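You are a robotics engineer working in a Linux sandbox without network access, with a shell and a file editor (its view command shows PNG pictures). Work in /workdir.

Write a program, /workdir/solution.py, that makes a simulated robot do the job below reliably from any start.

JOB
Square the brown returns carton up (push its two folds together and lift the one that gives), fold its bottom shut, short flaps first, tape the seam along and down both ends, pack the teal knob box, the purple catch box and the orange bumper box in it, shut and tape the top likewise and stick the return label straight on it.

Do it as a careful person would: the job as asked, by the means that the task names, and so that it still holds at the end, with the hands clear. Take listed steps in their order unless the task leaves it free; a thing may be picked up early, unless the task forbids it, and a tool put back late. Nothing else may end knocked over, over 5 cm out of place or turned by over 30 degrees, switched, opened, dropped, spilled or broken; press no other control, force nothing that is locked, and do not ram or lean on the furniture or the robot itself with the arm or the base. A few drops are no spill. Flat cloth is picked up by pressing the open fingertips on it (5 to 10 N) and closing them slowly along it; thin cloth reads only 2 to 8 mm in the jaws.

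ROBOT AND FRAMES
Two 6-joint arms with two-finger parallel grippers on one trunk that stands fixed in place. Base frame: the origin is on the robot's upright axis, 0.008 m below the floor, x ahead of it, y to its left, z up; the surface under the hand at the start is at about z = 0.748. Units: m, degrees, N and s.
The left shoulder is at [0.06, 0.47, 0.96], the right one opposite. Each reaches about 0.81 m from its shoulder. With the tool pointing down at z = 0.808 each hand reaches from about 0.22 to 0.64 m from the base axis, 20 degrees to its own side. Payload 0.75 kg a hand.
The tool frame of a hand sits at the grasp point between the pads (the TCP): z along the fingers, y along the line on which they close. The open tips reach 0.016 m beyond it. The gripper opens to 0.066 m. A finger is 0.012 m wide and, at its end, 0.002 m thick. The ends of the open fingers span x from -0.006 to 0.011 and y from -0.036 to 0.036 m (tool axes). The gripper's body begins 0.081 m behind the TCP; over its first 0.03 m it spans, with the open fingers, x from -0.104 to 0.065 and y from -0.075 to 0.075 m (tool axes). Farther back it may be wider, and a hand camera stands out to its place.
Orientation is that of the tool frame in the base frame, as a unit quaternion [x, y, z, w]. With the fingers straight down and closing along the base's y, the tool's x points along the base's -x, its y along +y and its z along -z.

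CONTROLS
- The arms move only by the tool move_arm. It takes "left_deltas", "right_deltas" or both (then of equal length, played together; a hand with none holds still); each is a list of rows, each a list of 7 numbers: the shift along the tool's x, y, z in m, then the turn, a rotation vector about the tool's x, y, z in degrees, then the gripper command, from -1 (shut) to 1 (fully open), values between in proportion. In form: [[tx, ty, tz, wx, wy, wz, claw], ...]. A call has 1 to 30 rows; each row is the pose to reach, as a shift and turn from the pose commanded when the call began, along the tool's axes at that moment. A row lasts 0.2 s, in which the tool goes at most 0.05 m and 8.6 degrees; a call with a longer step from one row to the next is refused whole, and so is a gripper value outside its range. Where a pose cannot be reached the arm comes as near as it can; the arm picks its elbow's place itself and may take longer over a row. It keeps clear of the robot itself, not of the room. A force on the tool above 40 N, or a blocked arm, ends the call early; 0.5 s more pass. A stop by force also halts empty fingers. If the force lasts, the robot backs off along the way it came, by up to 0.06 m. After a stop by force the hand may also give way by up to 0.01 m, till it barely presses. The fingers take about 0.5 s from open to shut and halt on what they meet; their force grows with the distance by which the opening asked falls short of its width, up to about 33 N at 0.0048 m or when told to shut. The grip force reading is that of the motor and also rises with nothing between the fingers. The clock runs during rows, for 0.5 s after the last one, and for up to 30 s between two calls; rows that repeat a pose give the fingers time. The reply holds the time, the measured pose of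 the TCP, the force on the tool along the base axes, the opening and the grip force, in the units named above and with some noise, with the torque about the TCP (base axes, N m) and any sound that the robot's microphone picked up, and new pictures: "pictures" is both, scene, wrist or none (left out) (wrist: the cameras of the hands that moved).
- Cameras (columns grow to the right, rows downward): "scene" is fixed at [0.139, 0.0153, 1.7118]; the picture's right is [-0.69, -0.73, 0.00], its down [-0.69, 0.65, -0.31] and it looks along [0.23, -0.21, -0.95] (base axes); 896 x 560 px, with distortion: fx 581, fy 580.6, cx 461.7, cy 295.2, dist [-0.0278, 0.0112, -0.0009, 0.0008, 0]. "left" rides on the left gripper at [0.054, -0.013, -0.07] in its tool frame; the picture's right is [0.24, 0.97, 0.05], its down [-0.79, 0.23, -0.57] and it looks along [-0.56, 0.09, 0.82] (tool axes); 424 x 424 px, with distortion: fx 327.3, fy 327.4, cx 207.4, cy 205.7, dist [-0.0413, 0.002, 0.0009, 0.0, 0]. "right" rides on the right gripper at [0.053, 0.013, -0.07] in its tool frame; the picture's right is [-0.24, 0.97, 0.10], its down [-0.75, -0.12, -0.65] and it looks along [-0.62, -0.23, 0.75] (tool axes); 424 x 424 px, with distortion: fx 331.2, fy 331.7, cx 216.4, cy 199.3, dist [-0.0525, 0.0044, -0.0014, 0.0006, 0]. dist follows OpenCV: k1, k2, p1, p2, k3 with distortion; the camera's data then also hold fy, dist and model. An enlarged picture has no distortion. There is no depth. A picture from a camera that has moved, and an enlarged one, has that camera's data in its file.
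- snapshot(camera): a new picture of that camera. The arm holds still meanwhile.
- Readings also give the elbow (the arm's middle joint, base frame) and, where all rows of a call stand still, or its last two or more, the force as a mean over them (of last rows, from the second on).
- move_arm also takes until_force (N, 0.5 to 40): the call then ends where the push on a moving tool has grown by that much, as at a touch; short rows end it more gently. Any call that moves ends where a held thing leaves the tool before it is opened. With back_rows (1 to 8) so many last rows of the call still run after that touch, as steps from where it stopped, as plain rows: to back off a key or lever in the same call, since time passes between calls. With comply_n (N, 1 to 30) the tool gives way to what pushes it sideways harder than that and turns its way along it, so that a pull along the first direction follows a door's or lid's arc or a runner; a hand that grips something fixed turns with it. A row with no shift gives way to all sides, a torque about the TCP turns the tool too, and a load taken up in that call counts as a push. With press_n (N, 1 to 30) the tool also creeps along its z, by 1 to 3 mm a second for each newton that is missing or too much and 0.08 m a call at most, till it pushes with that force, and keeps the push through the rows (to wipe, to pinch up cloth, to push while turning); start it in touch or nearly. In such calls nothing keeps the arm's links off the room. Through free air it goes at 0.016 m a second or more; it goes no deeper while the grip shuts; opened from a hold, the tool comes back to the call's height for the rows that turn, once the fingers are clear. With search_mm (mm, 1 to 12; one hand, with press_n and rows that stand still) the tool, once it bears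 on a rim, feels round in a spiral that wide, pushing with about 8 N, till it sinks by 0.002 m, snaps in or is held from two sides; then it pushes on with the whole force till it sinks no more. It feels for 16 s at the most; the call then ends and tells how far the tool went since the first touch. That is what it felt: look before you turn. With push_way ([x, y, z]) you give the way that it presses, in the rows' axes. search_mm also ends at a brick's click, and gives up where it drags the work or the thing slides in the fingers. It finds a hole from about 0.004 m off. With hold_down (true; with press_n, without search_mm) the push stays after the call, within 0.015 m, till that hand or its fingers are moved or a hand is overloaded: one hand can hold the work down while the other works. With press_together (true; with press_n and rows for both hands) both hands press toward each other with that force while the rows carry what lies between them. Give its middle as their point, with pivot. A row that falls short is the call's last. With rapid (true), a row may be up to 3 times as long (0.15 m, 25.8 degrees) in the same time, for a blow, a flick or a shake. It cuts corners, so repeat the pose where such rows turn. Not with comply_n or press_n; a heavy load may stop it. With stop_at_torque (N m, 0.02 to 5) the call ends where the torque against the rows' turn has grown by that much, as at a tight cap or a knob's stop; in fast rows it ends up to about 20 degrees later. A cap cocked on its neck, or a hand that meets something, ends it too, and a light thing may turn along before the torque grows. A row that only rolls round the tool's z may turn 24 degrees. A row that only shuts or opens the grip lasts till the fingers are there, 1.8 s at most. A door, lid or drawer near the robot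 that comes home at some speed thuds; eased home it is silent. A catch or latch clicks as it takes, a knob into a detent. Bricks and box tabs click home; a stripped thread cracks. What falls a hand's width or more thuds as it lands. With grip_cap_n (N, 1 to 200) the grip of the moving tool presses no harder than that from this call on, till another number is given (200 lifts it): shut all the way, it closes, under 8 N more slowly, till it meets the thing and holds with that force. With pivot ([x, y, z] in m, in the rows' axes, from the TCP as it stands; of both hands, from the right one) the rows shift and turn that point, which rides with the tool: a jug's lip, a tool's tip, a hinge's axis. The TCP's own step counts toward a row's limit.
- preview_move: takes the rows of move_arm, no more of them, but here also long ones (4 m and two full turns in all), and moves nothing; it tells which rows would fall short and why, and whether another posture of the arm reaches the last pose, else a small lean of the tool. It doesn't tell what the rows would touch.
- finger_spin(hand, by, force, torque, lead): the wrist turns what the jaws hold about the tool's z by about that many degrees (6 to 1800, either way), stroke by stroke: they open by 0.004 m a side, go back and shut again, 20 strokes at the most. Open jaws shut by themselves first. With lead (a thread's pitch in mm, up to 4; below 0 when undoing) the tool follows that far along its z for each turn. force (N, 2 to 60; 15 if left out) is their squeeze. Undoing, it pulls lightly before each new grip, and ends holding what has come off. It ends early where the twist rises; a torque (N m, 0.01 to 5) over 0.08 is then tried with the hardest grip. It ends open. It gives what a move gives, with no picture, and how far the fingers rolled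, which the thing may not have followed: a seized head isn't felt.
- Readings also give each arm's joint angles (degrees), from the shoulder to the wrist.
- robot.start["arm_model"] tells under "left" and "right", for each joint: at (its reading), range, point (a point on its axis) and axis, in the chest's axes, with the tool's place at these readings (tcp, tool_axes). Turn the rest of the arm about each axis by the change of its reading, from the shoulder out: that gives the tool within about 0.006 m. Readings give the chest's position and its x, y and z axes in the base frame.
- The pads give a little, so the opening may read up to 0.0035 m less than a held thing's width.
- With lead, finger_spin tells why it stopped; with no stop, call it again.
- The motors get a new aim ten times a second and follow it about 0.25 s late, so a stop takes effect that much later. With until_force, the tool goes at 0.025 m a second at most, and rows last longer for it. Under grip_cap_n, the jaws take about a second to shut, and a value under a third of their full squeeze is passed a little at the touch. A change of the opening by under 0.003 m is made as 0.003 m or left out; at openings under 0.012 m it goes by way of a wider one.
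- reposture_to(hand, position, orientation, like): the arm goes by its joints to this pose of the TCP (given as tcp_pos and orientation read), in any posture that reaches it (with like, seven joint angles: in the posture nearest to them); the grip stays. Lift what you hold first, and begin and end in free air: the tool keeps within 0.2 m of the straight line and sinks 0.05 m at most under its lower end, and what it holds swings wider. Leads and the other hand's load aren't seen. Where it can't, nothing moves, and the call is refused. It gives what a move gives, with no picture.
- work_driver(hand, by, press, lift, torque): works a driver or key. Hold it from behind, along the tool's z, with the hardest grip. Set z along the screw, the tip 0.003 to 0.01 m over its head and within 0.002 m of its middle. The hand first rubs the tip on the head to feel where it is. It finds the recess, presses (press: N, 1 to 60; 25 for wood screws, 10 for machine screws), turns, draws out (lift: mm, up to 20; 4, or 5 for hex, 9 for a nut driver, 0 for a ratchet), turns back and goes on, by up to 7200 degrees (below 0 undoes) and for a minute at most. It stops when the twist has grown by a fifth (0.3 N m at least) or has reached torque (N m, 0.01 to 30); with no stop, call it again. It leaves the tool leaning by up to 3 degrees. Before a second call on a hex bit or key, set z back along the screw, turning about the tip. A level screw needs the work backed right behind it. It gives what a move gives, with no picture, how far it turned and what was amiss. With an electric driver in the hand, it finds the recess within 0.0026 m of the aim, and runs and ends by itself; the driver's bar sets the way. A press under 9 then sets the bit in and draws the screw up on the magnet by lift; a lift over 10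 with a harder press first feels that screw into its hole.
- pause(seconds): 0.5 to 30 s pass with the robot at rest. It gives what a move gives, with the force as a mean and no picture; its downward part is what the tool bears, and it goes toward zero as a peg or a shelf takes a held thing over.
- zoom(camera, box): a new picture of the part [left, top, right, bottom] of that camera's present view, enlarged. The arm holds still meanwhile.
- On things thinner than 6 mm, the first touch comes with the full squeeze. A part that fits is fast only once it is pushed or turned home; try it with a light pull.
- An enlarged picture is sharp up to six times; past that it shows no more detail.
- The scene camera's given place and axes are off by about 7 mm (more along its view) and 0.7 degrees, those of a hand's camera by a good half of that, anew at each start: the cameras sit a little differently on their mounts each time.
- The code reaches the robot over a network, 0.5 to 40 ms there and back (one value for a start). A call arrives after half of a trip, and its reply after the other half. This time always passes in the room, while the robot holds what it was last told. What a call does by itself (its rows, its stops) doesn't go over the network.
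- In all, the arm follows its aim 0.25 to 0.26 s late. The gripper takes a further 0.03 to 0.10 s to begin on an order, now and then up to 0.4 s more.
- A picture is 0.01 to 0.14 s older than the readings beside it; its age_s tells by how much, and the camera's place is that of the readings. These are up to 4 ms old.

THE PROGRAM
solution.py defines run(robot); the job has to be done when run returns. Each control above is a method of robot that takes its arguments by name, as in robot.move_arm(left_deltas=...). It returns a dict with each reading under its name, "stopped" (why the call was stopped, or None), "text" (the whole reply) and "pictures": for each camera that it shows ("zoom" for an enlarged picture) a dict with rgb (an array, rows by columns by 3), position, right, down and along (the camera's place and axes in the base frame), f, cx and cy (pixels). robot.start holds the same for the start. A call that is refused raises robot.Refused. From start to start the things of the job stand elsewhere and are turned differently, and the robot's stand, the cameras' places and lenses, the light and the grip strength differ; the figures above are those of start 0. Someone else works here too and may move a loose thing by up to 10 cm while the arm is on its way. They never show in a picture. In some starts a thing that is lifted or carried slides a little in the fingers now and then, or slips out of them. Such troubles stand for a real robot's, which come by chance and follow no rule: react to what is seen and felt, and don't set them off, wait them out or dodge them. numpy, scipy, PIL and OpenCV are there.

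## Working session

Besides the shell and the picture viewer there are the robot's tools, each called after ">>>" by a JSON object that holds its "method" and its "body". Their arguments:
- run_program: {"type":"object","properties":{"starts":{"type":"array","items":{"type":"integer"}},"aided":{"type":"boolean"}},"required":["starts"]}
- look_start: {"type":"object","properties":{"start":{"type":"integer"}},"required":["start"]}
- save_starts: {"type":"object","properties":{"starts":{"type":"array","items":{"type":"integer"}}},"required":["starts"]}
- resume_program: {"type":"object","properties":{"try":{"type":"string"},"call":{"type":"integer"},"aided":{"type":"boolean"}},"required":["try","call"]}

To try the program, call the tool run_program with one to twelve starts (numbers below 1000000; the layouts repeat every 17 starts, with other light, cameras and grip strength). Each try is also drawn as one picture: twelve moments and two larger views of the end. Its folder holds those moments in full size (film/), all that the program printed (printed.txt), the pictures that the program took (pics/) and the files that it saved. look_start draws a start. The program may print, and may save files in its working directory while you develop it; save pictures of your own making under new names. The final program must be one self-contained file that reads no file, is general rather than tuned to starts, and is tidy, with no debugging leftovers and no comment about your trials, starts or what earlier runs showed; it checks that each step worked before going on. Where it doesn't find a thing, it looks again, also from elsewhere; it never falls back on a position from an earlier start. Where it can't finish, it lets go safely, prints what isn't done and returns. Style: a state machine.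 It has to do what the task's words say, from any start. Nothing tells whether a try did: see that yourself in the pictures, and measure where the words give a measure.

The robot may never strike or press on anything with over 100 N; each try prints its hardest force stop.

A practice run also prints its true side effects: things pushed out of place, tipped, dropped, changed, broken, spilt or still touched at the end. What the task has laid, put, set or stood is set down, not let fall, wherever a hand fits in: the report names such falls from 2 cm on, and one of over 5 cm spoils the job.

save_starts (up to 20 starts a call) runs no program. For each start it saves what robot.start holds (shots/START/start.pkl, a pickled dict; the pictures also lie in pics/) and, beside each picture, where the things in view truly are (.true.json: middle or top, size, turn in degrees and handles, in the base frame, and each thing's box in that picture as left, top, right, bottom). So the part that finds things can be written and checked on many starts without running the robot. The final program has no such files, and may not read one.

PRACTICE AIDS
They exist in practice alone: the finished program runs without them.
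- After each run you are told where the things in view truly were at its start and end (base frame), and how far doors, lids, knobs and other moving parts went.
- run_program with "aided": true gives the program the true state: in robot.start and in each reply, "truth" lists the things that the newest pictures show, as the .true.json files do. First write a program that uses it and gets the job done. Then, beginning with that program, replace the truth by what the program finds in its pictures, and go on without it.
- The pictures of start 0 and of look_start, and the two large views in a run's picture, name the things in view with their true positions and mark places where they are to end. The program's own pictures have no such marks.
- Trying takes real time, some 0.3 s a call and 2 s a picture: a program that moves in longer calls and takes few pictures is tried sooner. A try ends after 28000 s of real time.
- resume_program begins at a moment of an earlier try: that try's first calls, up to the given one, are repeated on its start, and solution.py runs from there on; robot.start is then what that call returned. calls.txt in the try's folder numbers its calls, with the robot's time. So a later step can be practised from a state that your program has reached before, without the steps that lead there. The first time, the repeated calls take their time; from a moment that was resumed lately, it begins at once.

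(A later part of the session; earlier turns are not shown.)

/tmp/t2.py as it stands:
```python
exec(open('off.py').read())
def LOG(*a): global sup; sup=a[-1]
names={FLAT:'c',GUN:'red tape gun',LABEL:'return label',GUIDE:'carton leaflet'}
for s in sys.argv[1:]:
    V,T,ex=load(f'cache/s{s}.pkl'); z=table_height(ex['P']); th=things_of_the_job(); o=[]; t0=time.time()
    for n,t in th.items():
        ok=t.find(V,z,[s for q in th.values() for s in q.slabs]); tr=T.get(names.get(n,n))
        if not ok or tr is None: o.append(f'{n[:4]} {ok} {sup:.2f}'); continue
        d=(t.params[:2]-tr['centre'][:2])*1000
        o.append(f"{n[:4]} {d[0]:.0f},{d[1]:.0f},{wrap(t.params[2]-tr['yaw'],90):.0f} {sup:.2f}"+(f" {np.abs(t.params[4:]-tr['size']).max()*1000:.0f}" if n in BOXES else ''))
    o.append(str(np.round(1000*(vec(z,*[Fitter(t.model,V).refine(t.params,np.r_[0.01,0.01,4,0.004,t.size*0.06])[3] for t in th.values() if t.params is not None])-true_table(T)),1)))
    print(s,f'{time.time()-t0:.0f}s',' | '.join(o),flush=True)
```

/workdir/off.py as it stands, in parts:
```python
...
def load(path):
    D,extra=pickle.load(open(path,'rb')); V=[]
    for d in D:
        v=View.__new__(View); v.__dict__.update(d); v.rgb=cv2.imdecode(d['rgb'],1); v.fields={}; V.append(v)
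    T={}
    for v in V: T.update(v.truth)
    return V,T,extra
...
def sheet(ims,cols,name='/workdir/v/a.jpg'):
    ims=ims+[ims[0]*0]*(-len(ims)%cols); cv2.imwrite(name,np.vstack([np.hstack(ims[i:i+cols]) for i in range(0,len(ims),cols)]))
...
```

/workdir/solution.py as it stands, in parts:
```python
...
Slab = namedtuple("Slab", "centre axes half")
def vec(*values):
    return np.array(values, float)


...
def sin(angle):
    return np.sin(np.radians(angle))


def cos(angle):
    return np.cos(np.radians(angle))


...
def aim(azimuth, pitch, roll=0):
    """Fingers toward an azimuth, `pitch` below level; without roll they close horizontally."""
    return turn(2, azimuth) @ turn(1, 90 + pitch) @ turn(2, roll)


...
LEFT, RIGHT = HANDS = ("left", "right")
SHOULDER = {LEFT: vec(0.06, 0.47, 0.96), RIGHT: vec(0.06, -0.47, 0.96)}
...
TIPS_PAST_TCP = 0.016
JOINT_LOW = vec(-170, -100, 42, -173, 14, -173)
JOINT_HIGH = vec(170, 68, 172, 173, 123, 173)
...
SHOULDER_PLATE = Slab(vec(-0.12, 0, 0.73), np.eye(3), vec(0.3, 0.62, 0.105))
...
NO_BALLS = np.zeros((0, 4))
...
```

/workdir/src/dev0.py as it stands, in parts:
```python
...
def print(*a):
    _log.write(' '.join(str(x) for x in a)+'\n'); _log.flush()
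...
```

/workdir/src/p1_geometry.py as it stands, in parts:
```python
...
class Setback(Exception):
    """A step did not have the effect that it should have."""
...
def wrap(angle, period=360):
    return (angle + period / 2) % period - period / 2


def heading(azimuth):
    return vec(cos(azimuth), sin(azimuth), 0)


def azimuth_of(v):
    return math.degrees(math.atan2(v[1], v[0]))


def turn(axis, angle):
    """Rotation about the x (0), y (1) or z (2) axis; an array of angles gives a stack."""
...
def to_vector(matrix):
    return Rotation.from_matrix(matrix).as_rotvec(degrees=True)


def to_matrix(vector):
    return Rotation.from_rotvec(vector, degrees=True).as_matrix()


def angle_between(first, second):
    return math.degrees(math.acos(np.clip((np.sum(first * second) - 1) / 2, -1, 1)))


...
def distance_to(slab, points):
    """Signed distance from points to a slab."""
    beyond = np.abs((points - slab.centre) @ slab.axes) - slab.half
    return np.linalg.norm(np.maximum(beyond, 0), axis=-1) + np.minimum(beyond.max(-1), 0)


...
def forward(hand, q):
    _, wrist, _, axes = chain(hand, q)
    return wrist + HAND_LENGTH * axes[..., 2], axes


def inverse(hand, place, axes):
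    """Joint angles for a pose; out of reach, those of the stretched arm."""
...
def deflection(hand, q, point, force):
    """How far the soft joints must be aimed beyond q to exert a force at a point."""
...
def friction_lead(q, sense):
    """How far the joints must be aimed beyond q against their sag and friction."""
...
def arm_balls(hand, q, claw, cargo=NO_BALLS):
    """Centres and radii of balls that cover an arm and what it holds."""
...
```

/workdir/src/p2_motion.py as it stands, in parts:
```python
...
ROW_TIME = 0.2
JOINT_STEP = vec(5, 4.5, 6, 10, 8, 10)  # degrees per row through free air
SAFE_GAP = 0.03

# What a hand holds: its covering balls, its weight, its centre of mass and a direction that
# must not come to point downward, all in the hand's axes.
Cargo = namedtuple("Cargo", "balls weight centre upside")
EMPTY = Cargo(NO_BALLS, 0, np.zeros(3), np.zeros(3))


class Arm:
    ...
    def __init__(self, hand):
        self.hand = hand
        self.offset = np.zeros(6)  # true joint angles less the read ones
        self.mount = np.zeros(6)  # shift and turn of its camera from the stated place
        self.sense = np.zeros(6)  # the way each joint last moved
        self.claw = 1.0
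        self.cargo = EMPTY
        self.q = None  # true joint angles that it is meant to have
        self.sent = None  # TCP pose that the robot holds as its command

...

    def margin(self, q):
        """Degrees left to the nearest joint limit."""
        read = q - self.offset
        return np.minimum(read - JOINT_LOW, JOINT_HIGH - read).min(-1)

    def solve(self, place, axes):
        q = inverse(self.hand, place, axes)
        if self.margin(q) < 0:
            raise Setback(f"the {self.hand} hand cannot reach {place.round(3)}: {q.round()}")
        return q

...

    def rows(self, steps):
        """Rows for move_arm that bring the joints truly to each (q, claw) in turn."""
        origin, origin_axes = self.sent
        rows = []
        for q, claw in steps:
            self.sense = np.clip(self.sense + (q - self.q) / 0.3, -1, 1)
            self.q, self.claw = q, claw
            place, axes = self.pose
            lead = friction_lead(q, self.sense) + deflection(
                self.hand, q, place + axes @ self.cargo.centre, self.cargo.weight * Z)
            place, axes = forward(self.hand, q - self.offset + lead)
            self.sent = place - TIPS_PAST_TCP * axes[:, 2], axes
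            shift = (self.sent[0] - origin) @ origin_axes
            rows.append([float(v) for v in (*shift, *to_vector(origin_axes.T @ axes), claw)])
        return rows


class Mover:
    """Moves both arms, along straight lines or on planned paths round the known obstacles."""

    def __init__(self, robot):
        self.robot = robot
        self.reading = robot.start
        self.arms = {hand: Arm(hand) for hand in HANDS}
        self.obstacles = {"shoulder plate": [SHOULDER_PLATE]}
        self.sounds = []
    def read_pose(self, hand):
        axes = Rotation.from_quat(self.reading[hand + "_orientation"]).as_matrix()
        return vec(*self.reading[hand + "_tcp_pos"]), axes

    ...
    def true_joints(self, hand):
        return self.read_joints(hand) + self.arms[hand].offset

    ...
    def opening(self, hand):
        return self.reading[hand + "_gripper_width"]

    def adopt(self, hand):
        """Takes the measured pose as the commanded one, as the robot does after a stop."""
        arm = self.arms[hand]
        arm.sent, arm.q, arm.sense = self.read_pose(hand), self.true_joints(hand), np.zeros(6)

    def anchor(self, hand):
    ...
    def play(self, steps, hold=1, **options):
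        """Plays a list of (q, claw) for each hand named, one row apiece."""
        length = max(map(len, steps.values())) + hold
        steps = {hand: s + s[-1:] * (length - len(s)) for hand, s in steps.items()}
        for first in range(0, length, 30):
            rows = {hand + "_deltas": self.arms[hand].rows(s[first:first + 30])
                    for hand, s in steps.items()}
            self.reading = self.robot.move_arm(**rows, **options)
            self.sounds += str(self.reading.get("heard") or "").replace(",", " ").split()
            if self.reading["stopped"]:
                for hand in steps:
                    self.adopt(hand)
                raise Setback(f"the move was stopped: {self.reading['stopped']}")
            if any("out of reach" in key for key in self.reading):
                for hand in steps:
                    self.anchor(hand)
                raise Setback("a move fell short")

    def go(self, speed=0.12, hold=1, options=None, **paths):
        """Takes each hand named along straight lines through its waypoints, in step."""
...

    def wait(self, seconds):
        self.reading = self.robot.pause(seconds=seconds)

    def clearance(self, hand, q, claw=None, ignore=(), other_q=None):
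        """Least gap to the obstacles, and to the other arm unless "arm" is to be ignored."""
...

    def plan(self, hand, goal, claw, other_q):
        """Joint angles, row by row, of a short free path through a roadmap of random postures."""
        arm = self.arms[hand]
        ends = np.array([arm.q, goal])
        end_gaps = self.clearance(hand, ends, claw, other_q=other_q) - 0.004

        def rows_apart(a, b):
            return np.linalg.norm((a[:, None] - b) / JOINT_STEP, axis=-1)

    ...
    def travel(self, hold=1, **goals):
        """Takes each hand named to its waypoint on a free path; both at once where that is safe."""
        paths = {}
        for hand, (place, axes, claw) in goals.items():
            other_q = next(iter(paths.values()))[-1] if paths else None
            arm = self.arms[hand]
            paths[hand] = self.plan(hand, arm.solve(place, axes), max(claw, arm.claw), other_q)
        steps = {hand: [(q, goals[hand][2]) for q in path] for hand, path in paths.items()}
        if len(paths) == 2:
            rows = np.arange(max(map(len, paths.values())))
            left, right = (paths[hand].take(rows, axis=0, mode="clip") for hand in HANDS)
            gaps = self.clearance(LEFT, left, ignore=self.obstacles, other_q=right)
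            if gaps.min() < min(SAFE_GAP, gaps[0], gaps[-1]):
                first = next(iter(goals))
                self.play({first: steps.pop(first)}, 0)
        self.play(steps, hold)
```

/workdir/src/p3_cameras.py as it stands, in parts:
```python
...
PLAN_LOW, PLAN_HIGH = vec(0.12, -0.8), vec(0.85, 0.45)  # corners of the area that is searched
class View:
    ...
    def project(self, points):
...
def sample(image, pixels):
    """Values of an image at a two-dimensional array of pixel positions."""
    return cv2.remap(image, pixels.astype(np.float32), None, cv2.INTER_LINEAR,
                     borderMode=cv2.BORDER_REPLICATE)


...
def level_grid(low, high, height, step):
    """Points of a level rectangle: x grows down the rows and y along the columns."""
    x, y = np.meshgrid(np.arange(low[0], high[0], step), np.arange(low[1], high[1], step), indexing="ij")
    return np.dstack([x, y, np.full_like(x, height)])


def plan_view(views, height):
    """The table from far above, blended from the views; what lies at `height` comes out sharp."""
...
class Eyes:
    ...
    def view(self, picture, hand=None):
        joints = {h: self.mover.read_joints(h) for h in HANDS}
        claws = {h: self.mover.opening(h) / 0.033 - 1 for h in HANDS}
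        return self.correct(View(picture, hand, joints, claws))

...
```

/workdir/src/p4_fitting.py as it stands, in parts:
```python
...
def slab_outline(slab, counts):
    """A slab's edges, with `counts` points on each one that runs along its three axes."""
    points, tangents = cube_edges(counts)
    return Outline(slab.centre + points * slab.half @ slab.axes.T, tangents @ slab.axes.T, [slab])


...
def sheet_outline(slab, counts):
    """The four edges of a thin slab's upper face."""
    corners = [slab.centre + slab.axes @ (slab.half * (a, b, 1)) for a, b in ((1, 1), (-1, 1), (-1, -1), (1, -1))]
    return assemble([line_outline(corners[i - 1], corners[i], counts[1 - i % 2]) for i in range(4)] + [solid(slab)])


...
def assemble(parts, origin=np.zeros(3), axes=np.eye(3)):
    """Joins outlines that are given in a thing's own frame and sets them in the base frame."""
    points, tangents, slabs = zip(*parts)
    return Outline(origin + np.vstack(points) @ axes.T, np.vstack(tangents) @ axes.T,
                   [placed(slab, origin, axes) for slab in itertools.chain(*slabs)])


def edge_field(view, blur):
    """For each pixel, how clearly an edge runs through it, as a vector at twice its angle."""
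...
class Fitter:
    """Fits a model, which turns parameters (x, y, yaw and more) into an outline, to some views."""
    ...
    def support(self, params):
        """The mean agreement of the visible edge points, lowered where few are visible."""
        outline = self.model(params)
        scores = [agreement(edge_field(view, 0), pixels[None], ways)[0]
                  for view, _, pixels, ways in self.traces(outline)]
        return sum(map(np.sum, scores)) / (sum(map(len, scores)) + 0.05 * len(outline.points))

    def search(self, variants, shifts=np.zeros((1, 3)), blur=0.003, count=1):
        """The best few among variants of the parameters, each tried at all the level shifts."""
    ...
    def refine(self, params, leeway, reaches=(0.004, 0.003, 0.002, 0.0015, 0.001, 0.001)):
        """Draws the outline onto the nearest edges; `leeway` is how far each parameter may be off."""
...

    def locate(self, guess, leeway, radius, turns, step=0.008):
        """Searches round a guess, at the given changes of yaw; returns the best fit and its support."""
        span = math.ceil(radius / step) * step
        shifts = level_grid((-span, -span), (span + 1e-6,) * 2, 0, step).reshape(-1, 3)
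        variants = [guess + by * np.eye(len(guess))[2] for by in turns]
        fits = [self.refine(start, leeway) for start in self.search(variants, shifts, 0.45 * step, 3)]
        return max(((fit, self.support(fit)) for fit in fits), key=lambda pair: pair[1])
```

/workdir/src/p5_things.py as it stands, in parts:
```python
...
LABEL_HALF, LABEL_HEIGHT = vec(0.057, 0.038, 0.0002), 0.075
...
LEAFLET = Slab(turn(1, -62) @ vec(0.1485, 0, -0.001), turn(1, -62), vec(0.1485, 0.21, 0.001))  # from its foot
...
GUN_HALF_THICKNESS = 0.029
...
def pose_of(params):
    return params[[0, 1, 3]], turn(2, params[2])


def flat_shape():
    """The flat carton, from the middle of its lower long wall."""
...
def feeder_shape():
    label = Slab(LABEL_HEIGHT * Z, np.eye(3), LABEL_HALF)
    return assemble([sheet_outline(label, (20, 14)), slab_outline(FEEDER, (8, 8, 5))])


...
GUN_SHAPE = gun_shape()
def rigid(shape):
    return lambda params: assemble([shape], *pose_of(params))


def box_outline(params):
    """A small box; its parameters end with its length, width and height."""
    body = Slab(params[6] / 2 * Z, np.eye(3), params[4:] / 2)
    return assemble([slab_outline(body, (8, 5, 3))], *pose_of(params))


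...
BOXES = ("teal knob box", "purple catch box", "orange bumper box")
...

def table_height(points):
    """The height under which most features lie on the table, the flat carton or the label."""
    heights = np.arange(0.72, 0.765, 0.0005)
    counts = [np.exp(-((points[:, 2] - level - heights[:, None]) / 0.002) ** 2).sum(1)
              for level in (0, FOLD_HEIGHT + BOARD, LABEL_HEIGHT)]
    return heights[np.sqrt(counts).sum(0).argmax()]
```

```bash
cd /workdir; export OMP_NUM_THREADS=1 OPENBLAS_NUM_THREADS=1
python3 - <<'E'
s=open('src/p5_things.py').read()
a=s.index("def box_outline"); b=s.index("def table_height")
s=s[:a]+'''def scaled_box(size):
    """The model of a small box, whose fifth parameter scales its usual size."""
    return lambda params: assemble([slab_outline(Slab(size * params[4] / 2 * Z, np.eye(3), size * params[4] / 2),
                                                 (8, 5, 3))], *pose_of(params))


def tint(rgb, hue):
    """From 0 to 1, how strongly pixels have a hue, given by its middle and width."""
    hsv = cv2.cvtColor(rgb.astype(np.float32), cv2.COLOR_RGB2HSV)
    return np.exp(-(wrap(hsv[..., 0] - hue[0]) / hue[1]) ** 4) * hsv[..., 1] ** 3 * (hsv[..., 2] > 40)


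def colour_patches(rgb, hue, allowed):
    """Masks round the middles of the three clearest box-sized patches of a hue."""
    colour = cv2.morphologyEx(tint(rgb, hue) * allowed, cv2.MORPH_CLOSE, np.ones((15, 15)))
    colour = cv2.GaussianBlur(colour, None, 8) - cv2.GaussianBlur(colour, None, 16)
    peaks = np.argsort(-colour * (colour == cv2.dilate(colour, np.ones((21, 21)))), axis=None)[:3]
    rows, columns = np.indices(colour.shape)
    return [np.hypot(rows - row, columns - column) < 3 for row, column in zip(*np.unravel_index(peaks, colour.shape))]


class Thing:
    """Something on the table: its model, where it was last seen and how it is found.

    `top` is the height of its plainest edges, `yaws` the ways it may be turned, `hue` its
    colour if it is told by that, and `nearest` the least x at which it is looked for.
    """

    def __init__(self, name, model, top, yaws, hue=None, nearest=0.17):
        self.name, self.model, self.top, self.yaws, self.hue, self.nearest = name, model, top, yaws, hue, nearest
        self.params = None

    @property
    def pose(self):
        return pose_of(self.params)

    @property
    def slabs(self):
        return [] if self.params is None else self.model(self.params).slabs

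    def guesses(self, views, table, others):
        """Likely parameters, from sliding the outline over the whole table at each yaw."""
        plan = plan_view(views, table + self.top)
        field = cv2.resize(edge_field(plan, 1), None, fx=0.5, fy=0.5, interpolation=cv2.INTER_AREA)
        spots = level_grid(PLAN_LOW - 0.0015, (1, 1), table, 0.003)[:field.shape[0], :field.shape[1]]
        allowed, scale = spots[..., 0] > self.nearest, 1
        for slab in others:
            allowed &= distance_to(slab, spots) > 0.008
        if self.params is not None:
            allowed &= np.linalg.norm(spots - self.pose[0], axis=2) < 0.3
            scale = self.params[4]
        areas = colour_patches(plan.rgb[::2, ::2], self.hue, allowed) if self.hue else [allowed]
        peaks = []
        for yaw in self.yaws:
            outline = self.model(vec(0, 0, yaw, 0, scale))
            level = (abs(outline.points[:, 2] - self.top) < 0.012) & (abs(outline.tangents[:, 2]) < 0.95)
            reach = math.ceil(abs(outline.points[level, :2]).max() / 0.003)
            down, across, _ = outline.tangents[level].T
            kernel = np.zeros((2 * reach + 1, 2 * reach + 1, 2), np.float32)
            rows, columns = (outline.points[level, :2] / 0.003 + reach).round().astype(int).T
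            kernel[rows, columns] = np.c_[across ** 2 - down ** 2, 2 * across * down]
            scores = sum(cv2.filter2D(field[..., i], -1, kernel[..., i]) for i in (0, 1))
            for area in areas:
                best = np.unravel_index(np.where(area, scores, -np.inf).argmax(), scores.shape)
                peaks.append((scores[best], vec(*spots[best][:2], yaw, table, scale)))
        guesses = []
        for _, guess in sorted(peaks, key=lambda peak: -peak[0]):
            if all(np.linalg.norm((guess - other)[:3] / (0.015, 0.015, 8)) > 1 for other in guesses):
                guesses.append(guess)
        return guesses[:4]

    def find(self, views, table, others):
        """Updates the parameters from the views; tells whether the thing was seen."""
        fitter = Fitter(self.model, views, others)
        leeway = vec(0.01, 0.01, 4, 0, 0.05 if self.hue and self.params is None else 0)
        enough = 0.42 if self.hue else 0.24
        fit = None if self.params is None else fitter.refine(self.params, leeway)
        if fit is None or fitter.support(fit) < 1.4 * enough:
            fits = [fitter.refine(guess, leeway) for guess in self.guesses(views, table, others)]
            fit = max(fits + [fit] * (fit is not None), key=fitter.support)
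        LOG("find", self.name, fit, fitter.support(fit))
        if fitter.support(fit) > enough:
            self.params = fit
        return self.params is fit


FLAT, GUN, LABEL, GUIDE = "flat carton", "tape gun", "return label", "leaflet"
TEAL, PURPLE, ORANGE = BOXES = ("teal knob box", "purple catch box", "orange bumper box")


def things_of_the_job():
    return {thing.name: thing for thing in (
        Thing(FLAT, rigid(flat_shape()), 0.008, np.arange(-135, -44, 1.2)),
        Thing(GUN, rigid(assemble([GUN_SHAPE], GUN_HALF_THICKNESS * Z)), 0.052, range(-90, 91, 2)),
        Thing(LABEL, rigid(feeder_shape()), LABEL_HEIGHT, range(-60, 61, 3)),
        Thing(GUIDE, rigid(sheet_outline(LEAFLET, (12, 40))), 0.002, np.arange(-25, 26, 1.2), nearest=0.45),
        Thing(TEAL, scaled_box(vec(0.09, 0.052, 0.036)), 0.036, range(0, 180, 5), (178, 24)),
        Thing(PURPLE, scaled_box(vec(0.1, 0.05, 0.034)), 0.034, range(0, 180, 5), (278, 36)),
        Thing(ORANGE, scaled_box(vec(0.08, 0.045, 0.03)), 0.03, range(0, 180, 5), (27, 18)))}


'''+s[b:]
open('src/p5_things.py','w').write(s)
s=open('/tmp/t2.py').read()
s=s.replace("np.abs(t.params[4:]-tr['size']).max()","np.abs(t.slabs[0].half*2-tr['size']).max()")
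a=s.index("    o.append(str(np.round"); b=s.index("    print(s,")
s=s[:a]+"    pickle.dump({n:t.params for n,t in th.items()},open(f'cache/lay{int(s)%17}.pkl','wb'))\n"+s[b:]
open('/tmp/t2.py','w').write(s)
E
cp /tmp/t2.py exp/t_find.py
(python3 /tmp/t2.py 3 7 12 36 44 102 > /tmp/a.txt 2>&1 &  python3 /tmp/t2.py 10 103 15 4 5 6 9 > /tmp/b.txt 2>&1; wait); cat /tmp/a.txt /tmp/b.txt; python3 - <<'E'
import pickle,glob,numpy as np
np.set_printoptions(precision=2,suppress=True,linewidth=200)
for k in range(17):
    try: L=pickle.load(open(f'cache/lay{k}.pkl','rb'))
    except: continue
    print(k,' '.join(f'{n[:4]} {p[0]:.2f},{p[1]:.2f},{p[2]:.0f}' for n,p in L.items() if p is not None))
E
```

```text
3 9s flat 2,-2,-1 0.47 | tape -3,-1,-0 0.55 | retu 2,-2,-0 0.54 | leaf -94,8,-1 0.49 | teal 2,0,-1 0.66 2 | purp -5,-14,-1 0.43 1 | oran 4,-1,-0 0.61 1
7 10s flat -3,-1,0 0.47 | tape -3,1,1 0.49 | retu -4,1,-0 0.60 | leaf -96,9,0 0.45 | teal -4,1,-0 0.74 1 | purp -5,1,1 0.77 1 | oran -5,1,1 0.67 1
12 10s flat -2,-2,0 0.43 | tape -2,-1,1 0.55 | retu -5,0,1 0.52 | leaf -96,-0,0 0.45 | teal -4,-1,0 0.72 2 | purp -5,0,1 0.74 1 | oran -5,-0,0 0.68 1
36 9s flat -4,0,0 0.40 | tape -2,2,0 0.54 | retu -4,2,0 0.50 | leaf -96,-4,1 0.43 | teal -3,2,0 0.71 2 | purp -3,2,0 0.72 1 | oran -4,2,-0 0.65 2
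44 9s flat 1,-3,-0 0.42 | tape 2,-1,0 0.54 | retu 4,-2,-0 0.53 | leaf -91,-3,-1 0.45 | teal 3,-1,-0 0.75 2 | purp 4,-1,-0 0.77 1 | oran 4,-1,0 0.67 1
102 9s flat -1,-1,-0 0.40 | tape -2,1,-1 0.48 | retu 0,-2,-0 0.57 | leaf -93,-12,-0 0.43 | teal -11,-7,-0 0.52 3 | purp 1,-1,-1 0.76 1 | oran 1,-1,-0 0.61 1
10 8s flat 2,-4,-0 0.44 | tape True 0.51 | retu 5,-3,-1 0.49 | leaf True 0.56 | teal 4,-2,-0 0.78 2 | purp 5,-3,-1 0.75 1 | oran 5,-2,0 0.77 1
103 9s flat -1,-3,-0 0.44 | tape -3,-3,-0 0.52 | retu -0,-3,0 0.53 | leaf -93,2,0 0.41 | teal -0,-2,-0 0.72 2 | purp -0,-1,-2 0.59 1 | oran -1,-2,-1 0.69 1
15 9s flat -1,-7,-0 0.40 | tape -6,-7,-1 0.54 | retu 2,-7,-0 0.61 | leaf -97,-11,-0 0.47 | teal -0,-4,-1 0.71 0 | purp 2,-5,-0 0.75 1 | oran 1,-3,-0 0.64 1
4 9s flat 6,4,1 0.52 | tape 10,5,1 0.52 | retu -1,7,1 0.53 | leaf -90,-50,1 0.39 | teal 1,4,1 0.76 2 | purp 0,5,1 0.71 1 | oran -2,5,2 0.69 2
5 9s flat 2,5,1 0.35 | tape 6,6,1 0.43 | retu -2,6,1 0.58 | leaf -91,14,1 0.49 | teal -2,2,0 0.69 1 | purp False 0.41 | oran False 0.35
6 9s flat -2,2,1 0.38 | tape 0,4,0 0.53 | retu -4,5,0 0.56 | leaf -96,12,0 0.55 | teal -4,4,0 0.68 1 | purp -4,4,1 0.75 1 | oran -4,3,1 0.68 1
9 9s flat 2,-5,-1 0.46 | tape -1,-5,0 0.45 | retu 3,-7,-1 0.58 | leaf -92,8,0 0.40 | teal 2,-4,-0 0.71 1 | purp 3,-6,-0 0.74 1 | oran 3,-5,-1 0.69 1
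0 flat 0.36,-0.20,-76 tape 0.53,-0.56,20 retu 0.53,0.08,-18 leaf 0.58,-0.25,6 teal 0.26,0.01,25 purp 0.39,0.06,84 oran 0.26,0.13,48
1 flat 0.46,-0.16,-94 tape 0.45,-0.53,-0 retu 0.60,0.06,-4 leaf 0.67,-0.25,-4 teal 0.49,0.08,12 purp 0.43,0.15,173 oran 0.49,-0.01,11
2 flat 0.44,0.00,-88 tape 0.47,-0.43,14 retu 0.50,0.23,24 leaf 0.59,-0.09,4 teal 0.24,0.13,53 purp 0.38,0.18,38 oran 0.23,0.27,21
3 flat 0.32,-0.10,-78 tape 0.35,-0.47,46 retu 0.52,0.08,-2 leaf 0.57,-0.26,-7 teal 0.31,0.14,156 purp 0.40,0.09,59 oran 0.37,0.21,170
4 flat 0.32,-0.05,-72 tape 0.39,-0.41,36 retu 0.51,0.20,12 leaf 0.59,-0.25,-2 teal 0.28,0.18,10 purp 0.39,0.18,99 oran 0.33,0.28,95
5 flat 0.45,-0.26,-93 tape 0.44,-0.62,28 retu 0.58,-0.01,9 leaf 0.63,-0.33,-4 teal 0.33,-0.03,177
6 flat 0.32,-0.19,-86 tape 0.35,-0.51,-9 retu 0.51,0.06,0 leaf 0.56,-0.26,-4 teal 0.31,0.15,77 purp 0.39,0.06,79 oran 0.28,0.03,160
7 flat 0.41,-0.12,-74 tape 0.49,-0.47,44 retu 0.66,0.14,-8 leaf 0.70,-0.24,-5 teal 0.40,0.06,118 purp 0.50,0.10,76 oran 0.45,0.19,86
9 flat 0.32,-0.15,-80 tape 0.39,-0.50,31 retu 0.56,0.10,-10 leaf 0.55,-0.20,-9 teal 0.27,0.03,31 purp 0.44,0.14,73 oran 0.31,0.18,62
10 flat 0.53,-0.14,-105 tape 0.56,-0.50,8 retu 0.66,0.11,1 leaf 0.70,-0.18,0 teal 0.40,0.04,4 purp 0.55,0.08,129 oran 0.41,0.16,158
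12 flat 0.36,-0.17,-81 tape 0.46,-0.51,-7 retu 0.58,0.07,7 leaf 0.65,-0.22,0 teal 0.31,0.00,153 purp 0.42,0.01,92 oran 0.33,0.12,23
15 flat 0.35,-0.22,-89 tape 0.38,-0.57,33 retu 0.48,0.02,1 leaf 0.56,-0.29,1 teal 0.28,-0.06,-7 purp 0.35,0.06,96 oran 0.23,0.03,102
```

```bash
cd /workdir; export OMP_NUM_THREADS=1 OPENBLAS_NUM_THREADS=1
python3 - <<'E'
s=open('src/p5_things.py').read()
s=s.replace("columns - column) < 3 for","columns - column) < 7 for")
s=s.replace("fits = [fitter.refine(guess, leeway) for guess in","fits = [fitter.locate(guess, leeway, 0.02) for guess in")
open('src/p5_things.py','w').write(s)
s=open('src/p4_fitting.py').read()
a=s.index("    def locate(")
s=s[:a]+'''    def locate(self, guess, leeway, radius, turns=(0,), step=0.004, count=1):
        """The best fit within a radius of a guess, tried at the given changes of yaw."""
        span = math.ceil(radius / step) * step
        shifts = level_grid((-span, -span), (span + 1e-6,) * 2, 0, step).reshape(-1, 3)
        variants = [guess + by * np.eye(len(guess))[2] for by in turns]
        return max((self.refine(start, leeway) for start in self.search(variants, shifts, 0.4 * step, count)),
                   key=self.support)


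'''
open('src/p4_fitting.py','w').write(s)
E
(python3 /tmp/t2.py 3 7 12 36 44 102 > /tmp/a.txt 2>&1 &  python3 /tmp/t2.py 10 103 15 4 5 6 9 > /tmp/b.txt 2>&1; wait); cat /tmp/a.txt /tmp/b.txt | cut -d'|' -f1,4-
```

```text
3 10s flat 2,-2,-1 0.47 | leaf -94,8,-1 0.49 | teal 2,0,-1 0.66 2 | purp 2,-2,-0 0.67 1 | oran 4,-1,-0 0.62 1
7 10s flat -3,-1,0 0.47 | leaf -96,9,0 0.45 | teal -4,1,-0 0.74 1 | purp -5,1,1 0.77 1 | oran -5,1,1 0.67 1
12 10s flat -2,-2,0 0.43 | leaf -96,-0,0 0.45 | teal -4,-1,0 0.72 2 | purp -5,0,1 0.74 1 | oran -5,-0,0 0.68 1
36 10s flat -4,0,0 0.40 | leaf -96,-4,1 0.43 | teal -3,2,0 0.71 2 | purp -3,2,0 0.72 1 | oran -4,2,-0 0.65 2
44 11s flat 1,-3,-0 0.42 | leaf -91,-3,-1 0.45 | teal 3,-1,-0 0.75 2 | purp 4,-1,-0 0.77 1 | oran 4,-1,0 0.67 1
102 11s flat -1,-1,-0 0.40 | leaf -93,-12,-0 0.43 | teal 0,-1,-0 0.71 2 | purp 1,-1,-1 0.76 1 | oran 1,-1,-0 0.61 1
10 9s flat 2,-4,-0 0.44 | leaf True 0.56 | teal 4,-2,-0 0.78 2 | purp 5,-3,-1 0.75 1 | oran 5,-2,0 0.77 1
103 10s flat -1,-3,-0 0.44 | leaf -93,2,0 0.41 | teal -0,-2,-0 0.72 2 | purp -0,-2,-0 0.69 1 | oran -1,-2,-1 0.69 1
15 10s flat -1,-7,-0 0.40 | leaf -97,-11,-0 0.47 | teal -0,-4,-1 0.71 0 | purp 2,-5,-0 0.75 1 | oran 1,-3,-0 0.65 1
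4 10s flat 6,4,1 0.52 | leaf -87,48,1 0.38 | teal 1,4,1 0.76 2 | purp 0,5,1 0.71 1 | oran -2,5,2 0.69 2
5 11s flat 2,5,1 0.35 | leaf -91,14,1 0.49 | teal -2,2,1 0.69 1 | purp -3,4,1 0.75 1 | oran -3,2,1 0.61 0
6 11s flat -1,2,0 0.39 | leaf -96,12,0 0.55 | teal -4,4,0 0.68 1 | purp -4,4,1 0.75 1 | oran -4,3,1 0.68 1
9 10s flat 2,-5,-1 0.46 | leaf -92,8,0 0.40 | teal 2,-4,-0 0.71 1 | purp 3,-6,-0 0.74 1 | oran 3,-5,-1 0.69 1
```

```bash
cd /workdir; export OMP_NUM_THREADS=1 OPENBLAS_NUM_THREADS=1
cat > /tmp/t3.py <<'E'
exec(open('off.py').read())
GR=vec(-0.075,-0.017,-0.003)
def G(c,yaw,d,z,lean,piv=26.4):
    u=heading(yaw); x=-cos(lean)*Z+sin(lean)*u; y=sin(lean)*Z+cos(lean)*u; Rg=np.column_stack([x,y,np.cross(x,y)]); R=Rg@aim(0,piv)
    return c+d*u+z*Z+Rg@(GR-GUN_ROLLER)+0.016*R[:,2],R
def marg(q,flip):
    lo,hi=JOINT_LOW.copy(),JOINT_HIGH.copy(); lo[2]=50
    if flip: q=vec(*q[:3],wrap(q[3]+180),-q[4],wrap(q[5]+180)); lo[4],hi[4]=-102,-14
    return q,np.minimum(q-lo,hi-q).min()
ST=[(0.1255,-0.05,(-25,12)),(0.1255,0,(-25,15)),(0.1,0.012,(-25,30)),(0.05,0.012,(-25,45)),(0,0.012,(-20,60)),(-0.05,0.012,(0,70)),(-0.1,0.012,(30,75)),(-0.1255,0,(50,85)),(-0.1255,-0.055,(56,85))]
def best(c,yaw,flip,cont=True):
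    prev=None
    for d,z,(a,b) in ST:
        cur=[]
        for lean in np.linspace(a,b,7):
            q0=inverse(RIGHT,*G(c,yaw,d,z,lean)); q,m=marg(q0,flip); C,r=arm_balls(RIGHT,q0,0)
            m=min(m,1000*((distance_to(SHOULDER_PLATE,C)-r)[:-6].min()-0.01))
            if prev is None: cur.append((m,q,[lean])); continue
            o=[(min(m,pm),q,pl+[lean]) for pm,pq,pl in prev if (abs(pq-q).max()<70 or not cont) and abs(pl[-1]-lean)<26]
            if o: cur.append(max(o,key=lambda t:t[0]))
        prev=cur
        if not prev: return -99,None,None
    return max(prev,key=lambda t:t[0])
for flip in (0,1):
  for x,y in ((0.36,-0.1),(0.42,-0.1),(0.36,-0.2),(0.42,-0.2),(0.48,-0.2)):
    print(flip,x,y,' '.join(f"{yaw}:{min(best(vec(x,y,z),yaw,flip)[0] for z in (0.923,0.853)):.0f}" for yaw in (-120,-105,-90,-75,-60,-45,-30,-15,0,15,30)),flush=True)
E
python3 /tmp/t3.py
```

```text
0 0.36 -0.1 -120:-39 -105:-39 -90:-39 -75:-39 -60:-39 -45:-99 -30:-99 -15:-99 0:-99 15:-99 30:-99
0 0.42 -0.1 -120:-39 -105:-39 -90:-39 -75:-39 -60:-39 -45:-99 -30:-99 -15:-99 0:-99 15:-99 30:-99
0 0.36 -0.2 -120:-39 -105:-39 -90:-39 -75:-39 -60:-39 -45:-99 -30:-99 -15:-99 0:-99 15:-99 30:-99
0 0.42 -0.2 -120:-39 -105:-39 -90:-39 -75:-39 -60:-99 -45:-99 -30:-99 -15:-99 0:-99 15:-99 30:-39
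0 0.48 -0.2 -120:-39 -105:-39 -90:-39 -75:-39 -60:-99 -45:-99 -30:-99 -15:-99 0:-99 15:-99 30:-39
1 0.36 -0.1 -120:-43 -105:-39 -90:-39 -75:-39 -60:-39 -45:-39 -30:-6 -15:-99 0:-99 15:-99 30:-99
1 0.42 -0.1 -120:-41 -105:-39 -90:-39 -75:-39 -60:-39 -45:-39 -30:-99 -15:-99 0:-99 15:-99 30:-99
1 0.36 -0.2 -120:-41 -105:-39 -90:-39 -75:-39 -60:-39 -45:-4 -30:-99 -15:-99 0:-99 15:-99 30:-99
1 0.42 -0.2 -120:-39 -105:-39 -90:-39 -75:-39 -60:-39 -45:-6 -30:-99 -15:-99 0:-99 15:-99 30:-99
1 0.48 -0.2 -120:-39 -105:-39 -90:-39 -75:-39 -60:-39 -45:-99 -30:-99 -15:-99 0:-99 15:-99 30:-99
```

```bash
cd /workdir; export OMP_NUM_THREADS=1 OPENBLAS_NUM_THREADS=1
sed -i '/^for flip in/,$d' /tmp/t3.py; cp /tmp/t3.py /tmp/t3b.py; cat >> /tmp/t3b.py <<'E'
def ev(c,yaw,d,z,lean):
    q=inverse(RIGHT,*G(c,yaw,d,z,lean)); C,r=arm_balls(RIGHT,q,0); return q,(distance_to(SHOULDER_PLATE,C)-r)[:-6].min()
for x,y in ((0.36,-0.125),(0.36,-0.2),(0.40,-0.16),(0.40,-0.22),(0.45,-0.18),(0.45,-0.24)):
    r=vec(x,y,0)-SHOULDER[RIGHT]; rad=azimuth_of(r); print(x,y,'rad',round(rad),'dist',np.hypot(*r[:2]).round(3))
    for dy in (-95,-81,-70):
        o=[]
        for z0 in (0.925,0.85):
            for d,z,l in ((0.1255,0.012,-2),(-0.03,0.012,-3),(-0.05,0.012,40),(-0.1255,-0.055,58)):
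                q,g=ev(vec(x,y,z0),rad+dy,d,z,l); o.append(f"{q[2]:.0f},{q[4]:.0f},{q[5]:.0f}")
        print('  ',round(rad+dy),' | '.join(o),round(g,3))
E
python3 /tmp/t3b.py
```

```text
0.36 -0.125 rad 49 dist 0.457
   -46 65,82,161 | 72,78,-177 | 49,101,-159 | 11,116,-167 | 83,67,158 | 89,63,-177 | 66,90,-148 | 11,113,-160 0.074
   -32 48,90,150 | 70,80,166 | 74,87,-161 | 65,98,-147 | 69,74,145 | 87,65,164 | 87,77,-150 | 71,92,-138 0.075
   -21 22,103,145 | 67,83,154 | 89,77,-165 | 89,88,-142 | 56,81,137 | 84,69,150 | 101,67,-154 | 94,82,-131 0.075
0.36 -0.2 rad 42 dist 0.404
   -53 78,80,157 | 84,76,-177 | 66,99,-152 | 36,114,-153 | 94,65,154 | 100,61,-178 | 80,90,-142 | 46,107,-142 0.075
   -39 65,86,145 | 83,78,165 | 85,88,-155 | 75,99,-141 | 83,71,140 | 98,64,162 | 98,79,-145 | 81,93,-132 0.075
   -28 53,92,138 | 80,81,152 | 97,81,-160 | 96,92,-136 | 73,77,132 | 96,67,148 | 110,71,-149 | 101,85,-126 0.075
0.4 -0.16 rad 42 dist 0.46
   -53 64,82,162 | 71,78,-177 | 48,101,-160 | 11,116,-167 | 82,67,159 | 88,63,-177 | 65,90,-148 | 11,113,-160 0.074
   -39 47,91,150 | 69,80,166 | 73,87,-161 | 64,98,-148 | 68,74,145 | 86,65,164 | 87,77,-151 | 70,92,-138 0.075
   -28 15,106,146 | 66,83,154 | 88,77,-165 | 89,88,-142 | 55,82,137 | 83,69,150 | 101,67,-155 | 94,82,-132 0.075
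0.4 -0.22 rad 36 dist 0.422
   -59 74,80,159 | 80,76,-177 | 61,100,-154 | 23,116,-160 | 90,66,155 | 96,62,-178 | 76,90,-144 | 38,108,-146 0.075
   -45 60,87,147 | 79,78,166 | 82,88,-157 | 72,99,-143 | 79,72,142 | 95,64,163 | 94,78,-147 | 78,93,-134 0.075
   -34 46,94,140 | 76,81,153 | 94,79,-162 | 94,90,-138 | 68,78,134 | 92,67,149 | 107,70,-151 | 99,84,-128 0.075
0.45 -0.18 rad 37 dist 0.486
   -58 56,84,163 | 64,80,-177 | 35,104,-165 | 11,114,-167 | 76,68,161 | 81,64,-177 | 57,91,-152 | 11,111,-161 0.077
   -44 32,96,153 | 61,82,167 | 67,87,-164 | 57,97,-152 | 60,76,147 | 79,67,164 | 81,77,-153 | 64,92,-142 0.075
   -33 11,106,147 | 57,86,155 | 83,76,-168 | 85,86,-144 | 43,86,140 | 76,70,151 | 96,66,-157 | 90,81,-134 0.075
0.45 -0.24 rad 31 dist 0.453
   -64 66,81,161 | 73,78,-177 | 51,101,-159 | 11,116,-167 | 84,67,158 | 90,63,-177 | 68,90,-147 | 11,113,-160 0.096
   -50 50,90,149 | 71,80,166 | 75,87,-160 | 66,98,-147 | 70,73,145 | 88,65,164 | 88,77,-150 | 72,92,-137 0.075
   -39 27,101,144 | 68,83,154 | 89,77,-165 | 90,88,-141 | 58,81,136 | 85,68,150 | 102,68,-154 | 95,82,-131 0.075
```

```bash
cd /workdir; export OMP_NUM_THREADS=1 OPENBLAS_NUM_THREADS=1
python3 - <<'E'
s=open('src/p2_motion.py').read()
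s=s.replace('''# What a hand holds: its covering balls, its weight, its centre of mass and a direction that
# must not come to point downward, all in the hand's axes.
Cargo = namedtuple("Cargo", "balls weight centre upside")
EMPTY = Cargo(NO_BALLS, 0, np.zeros(3), np.zeros(3))
''','''NOUGHT = np.zeros(3)
OPEN, SHUT = 1.0, -1.0

# Where a hand's fingertips are to be, how it is turned, its claw and the force that it exerts.
Waypoint = namedtuple("Waypoint", "place axes claw force", defaults=[NOUGHT])

# What a hand holds: its name and weight and, in the hand's axes, its covering balls, its centre
# of mass, the point with which it presses and a direction that must not come to point downward.
Cargo = namedtuple("Cargo", "name weight balls centre nose upside", defaults=[NOUGHT] * 3)
EMPTY = Cargo(None, 0, NO_BALLS)


def moved(waypoint, by):
    """The waypoint shifted and relieved of its force."""
    return Waypoint(waypoint.place + by, waypoint.axes, waypoint.claw)


def claw_for(opening):
    return min(opening / 0.033 - 1, OPEN)
''')
s=s.replace("SAFE_GAP = 0.03\n\n","SAFE_GAP = 0.03\n")
s=s.replace("        self.claw = 1.0\n","        self.claw, self.force = OPEN, NOUGHT\n")
s=s.replace('''    def margin(self, q):''','''    @property
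    def waypoint(self):
        return Waypoint(*self.pose, self.claw, self.force)

    def margin(self, q):''')
a=s.index("    def rows("); b=s.index("class Mover")
s=s[:a]+'''    def strained(self):
        """The joint angles to aim at, so that the soft joints bear the cargo and exert the force."""
        place, axes = self.pose
        return (self.q + deflection(self.hand, self.q, place + axes @ self.cargo.centre, self.cargo.weight * Z)
                + deflection(self.hand, self.q, place + axes @ self.cargo.nose, self.force))

    def rows(self, steps):
        """Rows for move_arm that bring the arm truly to each (q, claw, force) in turn."""
        origin, origin_axes = self.sent
        rows = []
        for step in steps:
            before = self.strained()
            self.q, self.claw, self.force = step
            self.sense = np.clip(self.sense + (self.strained() - before) / 0.3, -1, 1)
            place, axes = forward(self.hand, self.strained() + friction_lead(self.q, self.sense) - self.offset)
            self.sent = place - TIPS_PAST_TCP * axes[:, 2], axes
            shift = (self.sent[0] - origin) @ origin_axes
            rows.append([float(v) for v in (*shift, *to_vector(origin_axes.T @ axes), self.claw)])
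        return rows


'''+s[b:]
s=s.replace("        arm.sent, arm.q, arm.sense = self.read_pose(hand), self.true_joints(hand), np.zeros(6)\n","        arm.sent, arm.q = self.read_pose(hand), self.true_joints(hand)\n        arm.sense, arm.force = np.zeros(6), NOUGHT\n")
s=s.replace("list of (q, claw) for each","list of (q, claw, force) for each")
a=s.index("    def go("); b=s.index("    def wait(")
s=s[:a]+'''    def go(self, speed=0.12, hold=1, **paths):
        """Takes each hand named along straight lines through its waypoints, in step."""
        steps = {hand: [] for hand in paths}
        here = [self.arms[hand].waypoint for hand in paths]
        for there in zip(*paths.values()):
            count = math.ceil(max(max(np.linalg.norm(b.place - a.place) / (speed * ROW_TIME),
                                      np.linalg.norm(b.force - a.force) / 2, angle_between(a.axes, b.axes) / 6, 1)
                                  for a, b in zip(here, there)))
            for hand, a, b in zip(paths, here, there):
                swing = to_vector(a.axes.T @ b.axes)
                for share in np.arange(1, count + 1) / count:
                    q = self.arms[hand].solve(a.place + share * (b.place - a.place), a.axes @ to_matrix(share * swing))
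                    steps[hand].append((q, b.claw, a.force + share * (b.force - a.force)))
            here = there
        for hand, path in steps.items():
            if abs(np.diff([self.arms[hand].q] + [step[0] for step in path], axis=0)).max() > 60:
                raise Setback(f"the {hand} wrist would have to wind past its limit")
        self.play(steps, hold)

    def shift(self, speed=0.12, hold=1, **shifts):
        self.go(speed, hold, **{hand: [moved(self.arms[hand].waypoint, by)] for hand, by in shifts.items()})

    def grip(self, hand, claw, hold=3, **options):
        self.play({hand: [(self.arms[hand].q, claw, self.arms[hand].force)]}, hold, **options)

'''+s[b:]
s=s.replace('''    def plan(self''','''    def ease(self, hand, path, ignore=()):
        """How easily a hand passes through waypoints: 1 with ample room, below 0 not at all."""
        q = np.array([inverse(hand, waypoint.place, waypoint.axes) for waypoint in path])
        if abs(np.diff(q, axis=0)).max(initial=0) > 120:
            return -9
        gaps = self.clearance(hand, q, max(waypoint.claw for waypoint in path), ("arm", *ignore))
        return min((self.arms[hand].margin(q).min() - 3) / 10, (q[:, 2].min() - 48) / 12, gaps.min() / 0.015, 1)

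    def plan(self''')
s=s.replace("for hand, (place, axes, claw) in goals.items():","for hand, (place, axes, claw, _) in goals.items():").replace("[(q, goals[hand][2]) for q in path]","[(q, goals[hand].claw, NOUGHT) for q in path]")
open('src/p2_motion.py','w').write(s)
s=open('src/p3_cameras.py').read()
s=s.replace("self.mover.opening(h) / 0.033 - 1","claw_for(self.mover.opening(h))")
open('src/p3_cameras.py','w').write(s)
s=open('src/p4_fitting.py').read()
s=s.replace("moved","change")
open('src/p4_fitting.py','w').write(s)
s=open('src/p5_things.py').read()
s+='''def table_edge(views, table, slabs):
    """The x of the table's near edge ahead of the right arm: the farthest strong line across."""
    plan = plan_view(views, table)
    tone = cv2.GaussianBlur(np.log(plan.rgb.astype(np.float32) + 25), None, 1.5)
    shown = cv2.erode(plan.rgb.max(2), np.ones((15, 15)))
    contrasts = []
    for slant in np.arange(-0.2, 0.2, 0.01):
        lines = level_grid((0.16, -0.5), (0.42, 0.3), table, 0.004)
        lines[..., 0] += slant * (lines[..., 1] + 0.15)
        bare = (sample(shown, plan.project(lines)) > 0) & np.all([distance_to(s, lines) > 0.02 for s in slabs], axis=0)
        step = sample(tone, plan.project(lines + 0.004 * X)) - sample(tone, plan.project(lines - 0.004 * X))
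        contrasts.append((np.minimum(np.linalg.norm(step, axis=2), 0.6) * bare).sum(1) / (bare.sum(1) + 30))
    contrast = np.max(contrasts, axis=0)
    return 0.16 + 0.004 * np.flatnonzero(contrast >= 0.75 * contrast.max())[-1]


'''
open('src/p5_things.py','w').write(s)
E
cat > /tmp/t1.py <<'E'
exec(open('off.py').read())
ims=[]
for s in (3,7,12,36,44,102,10,103,15,4,5,6):
    V,T,ex=load(f'cache/s{s}.pkl'); L=pickle.load(open(f'cache/lay{s%17}.pkl','rb')); th=things_of_the_job()
    for n in th: th[n].params=L[n]
    z=L[FLAT][3]; t=time.time(); x=table_edge(V,z,[s for n in (FLAT,*BOXES) for s in th[n].slabs]); print(s,round(x,3),round(time.time()-t,1),end='; ')
    p=plan_view(V,z); im=p.rgb.copy(); cv2.circle(im,tuple(p.project(vec(x,-0.15,z)).astype(int)),6,(0,0,255),-1)
    ims.append(cv2.resize(im[220::-1,::-1,::-1],None,fx=0.5,fy=0.5))
sheet(ims,3)
E
python3 /tmp/t1.py
```

```text
3 0.192 0.7; 7 0.308 0.6; 12 0.256 0.7; 36 0.22 0.7; 44 0.328 0.7; 102 0.2 0.7; 10 0.328 0.7; 103 0.28 0.7; 15 0.224 0.7; 4 0.196 0.7; 5 0.252 0.7; 6 0.184 0.7; 
```

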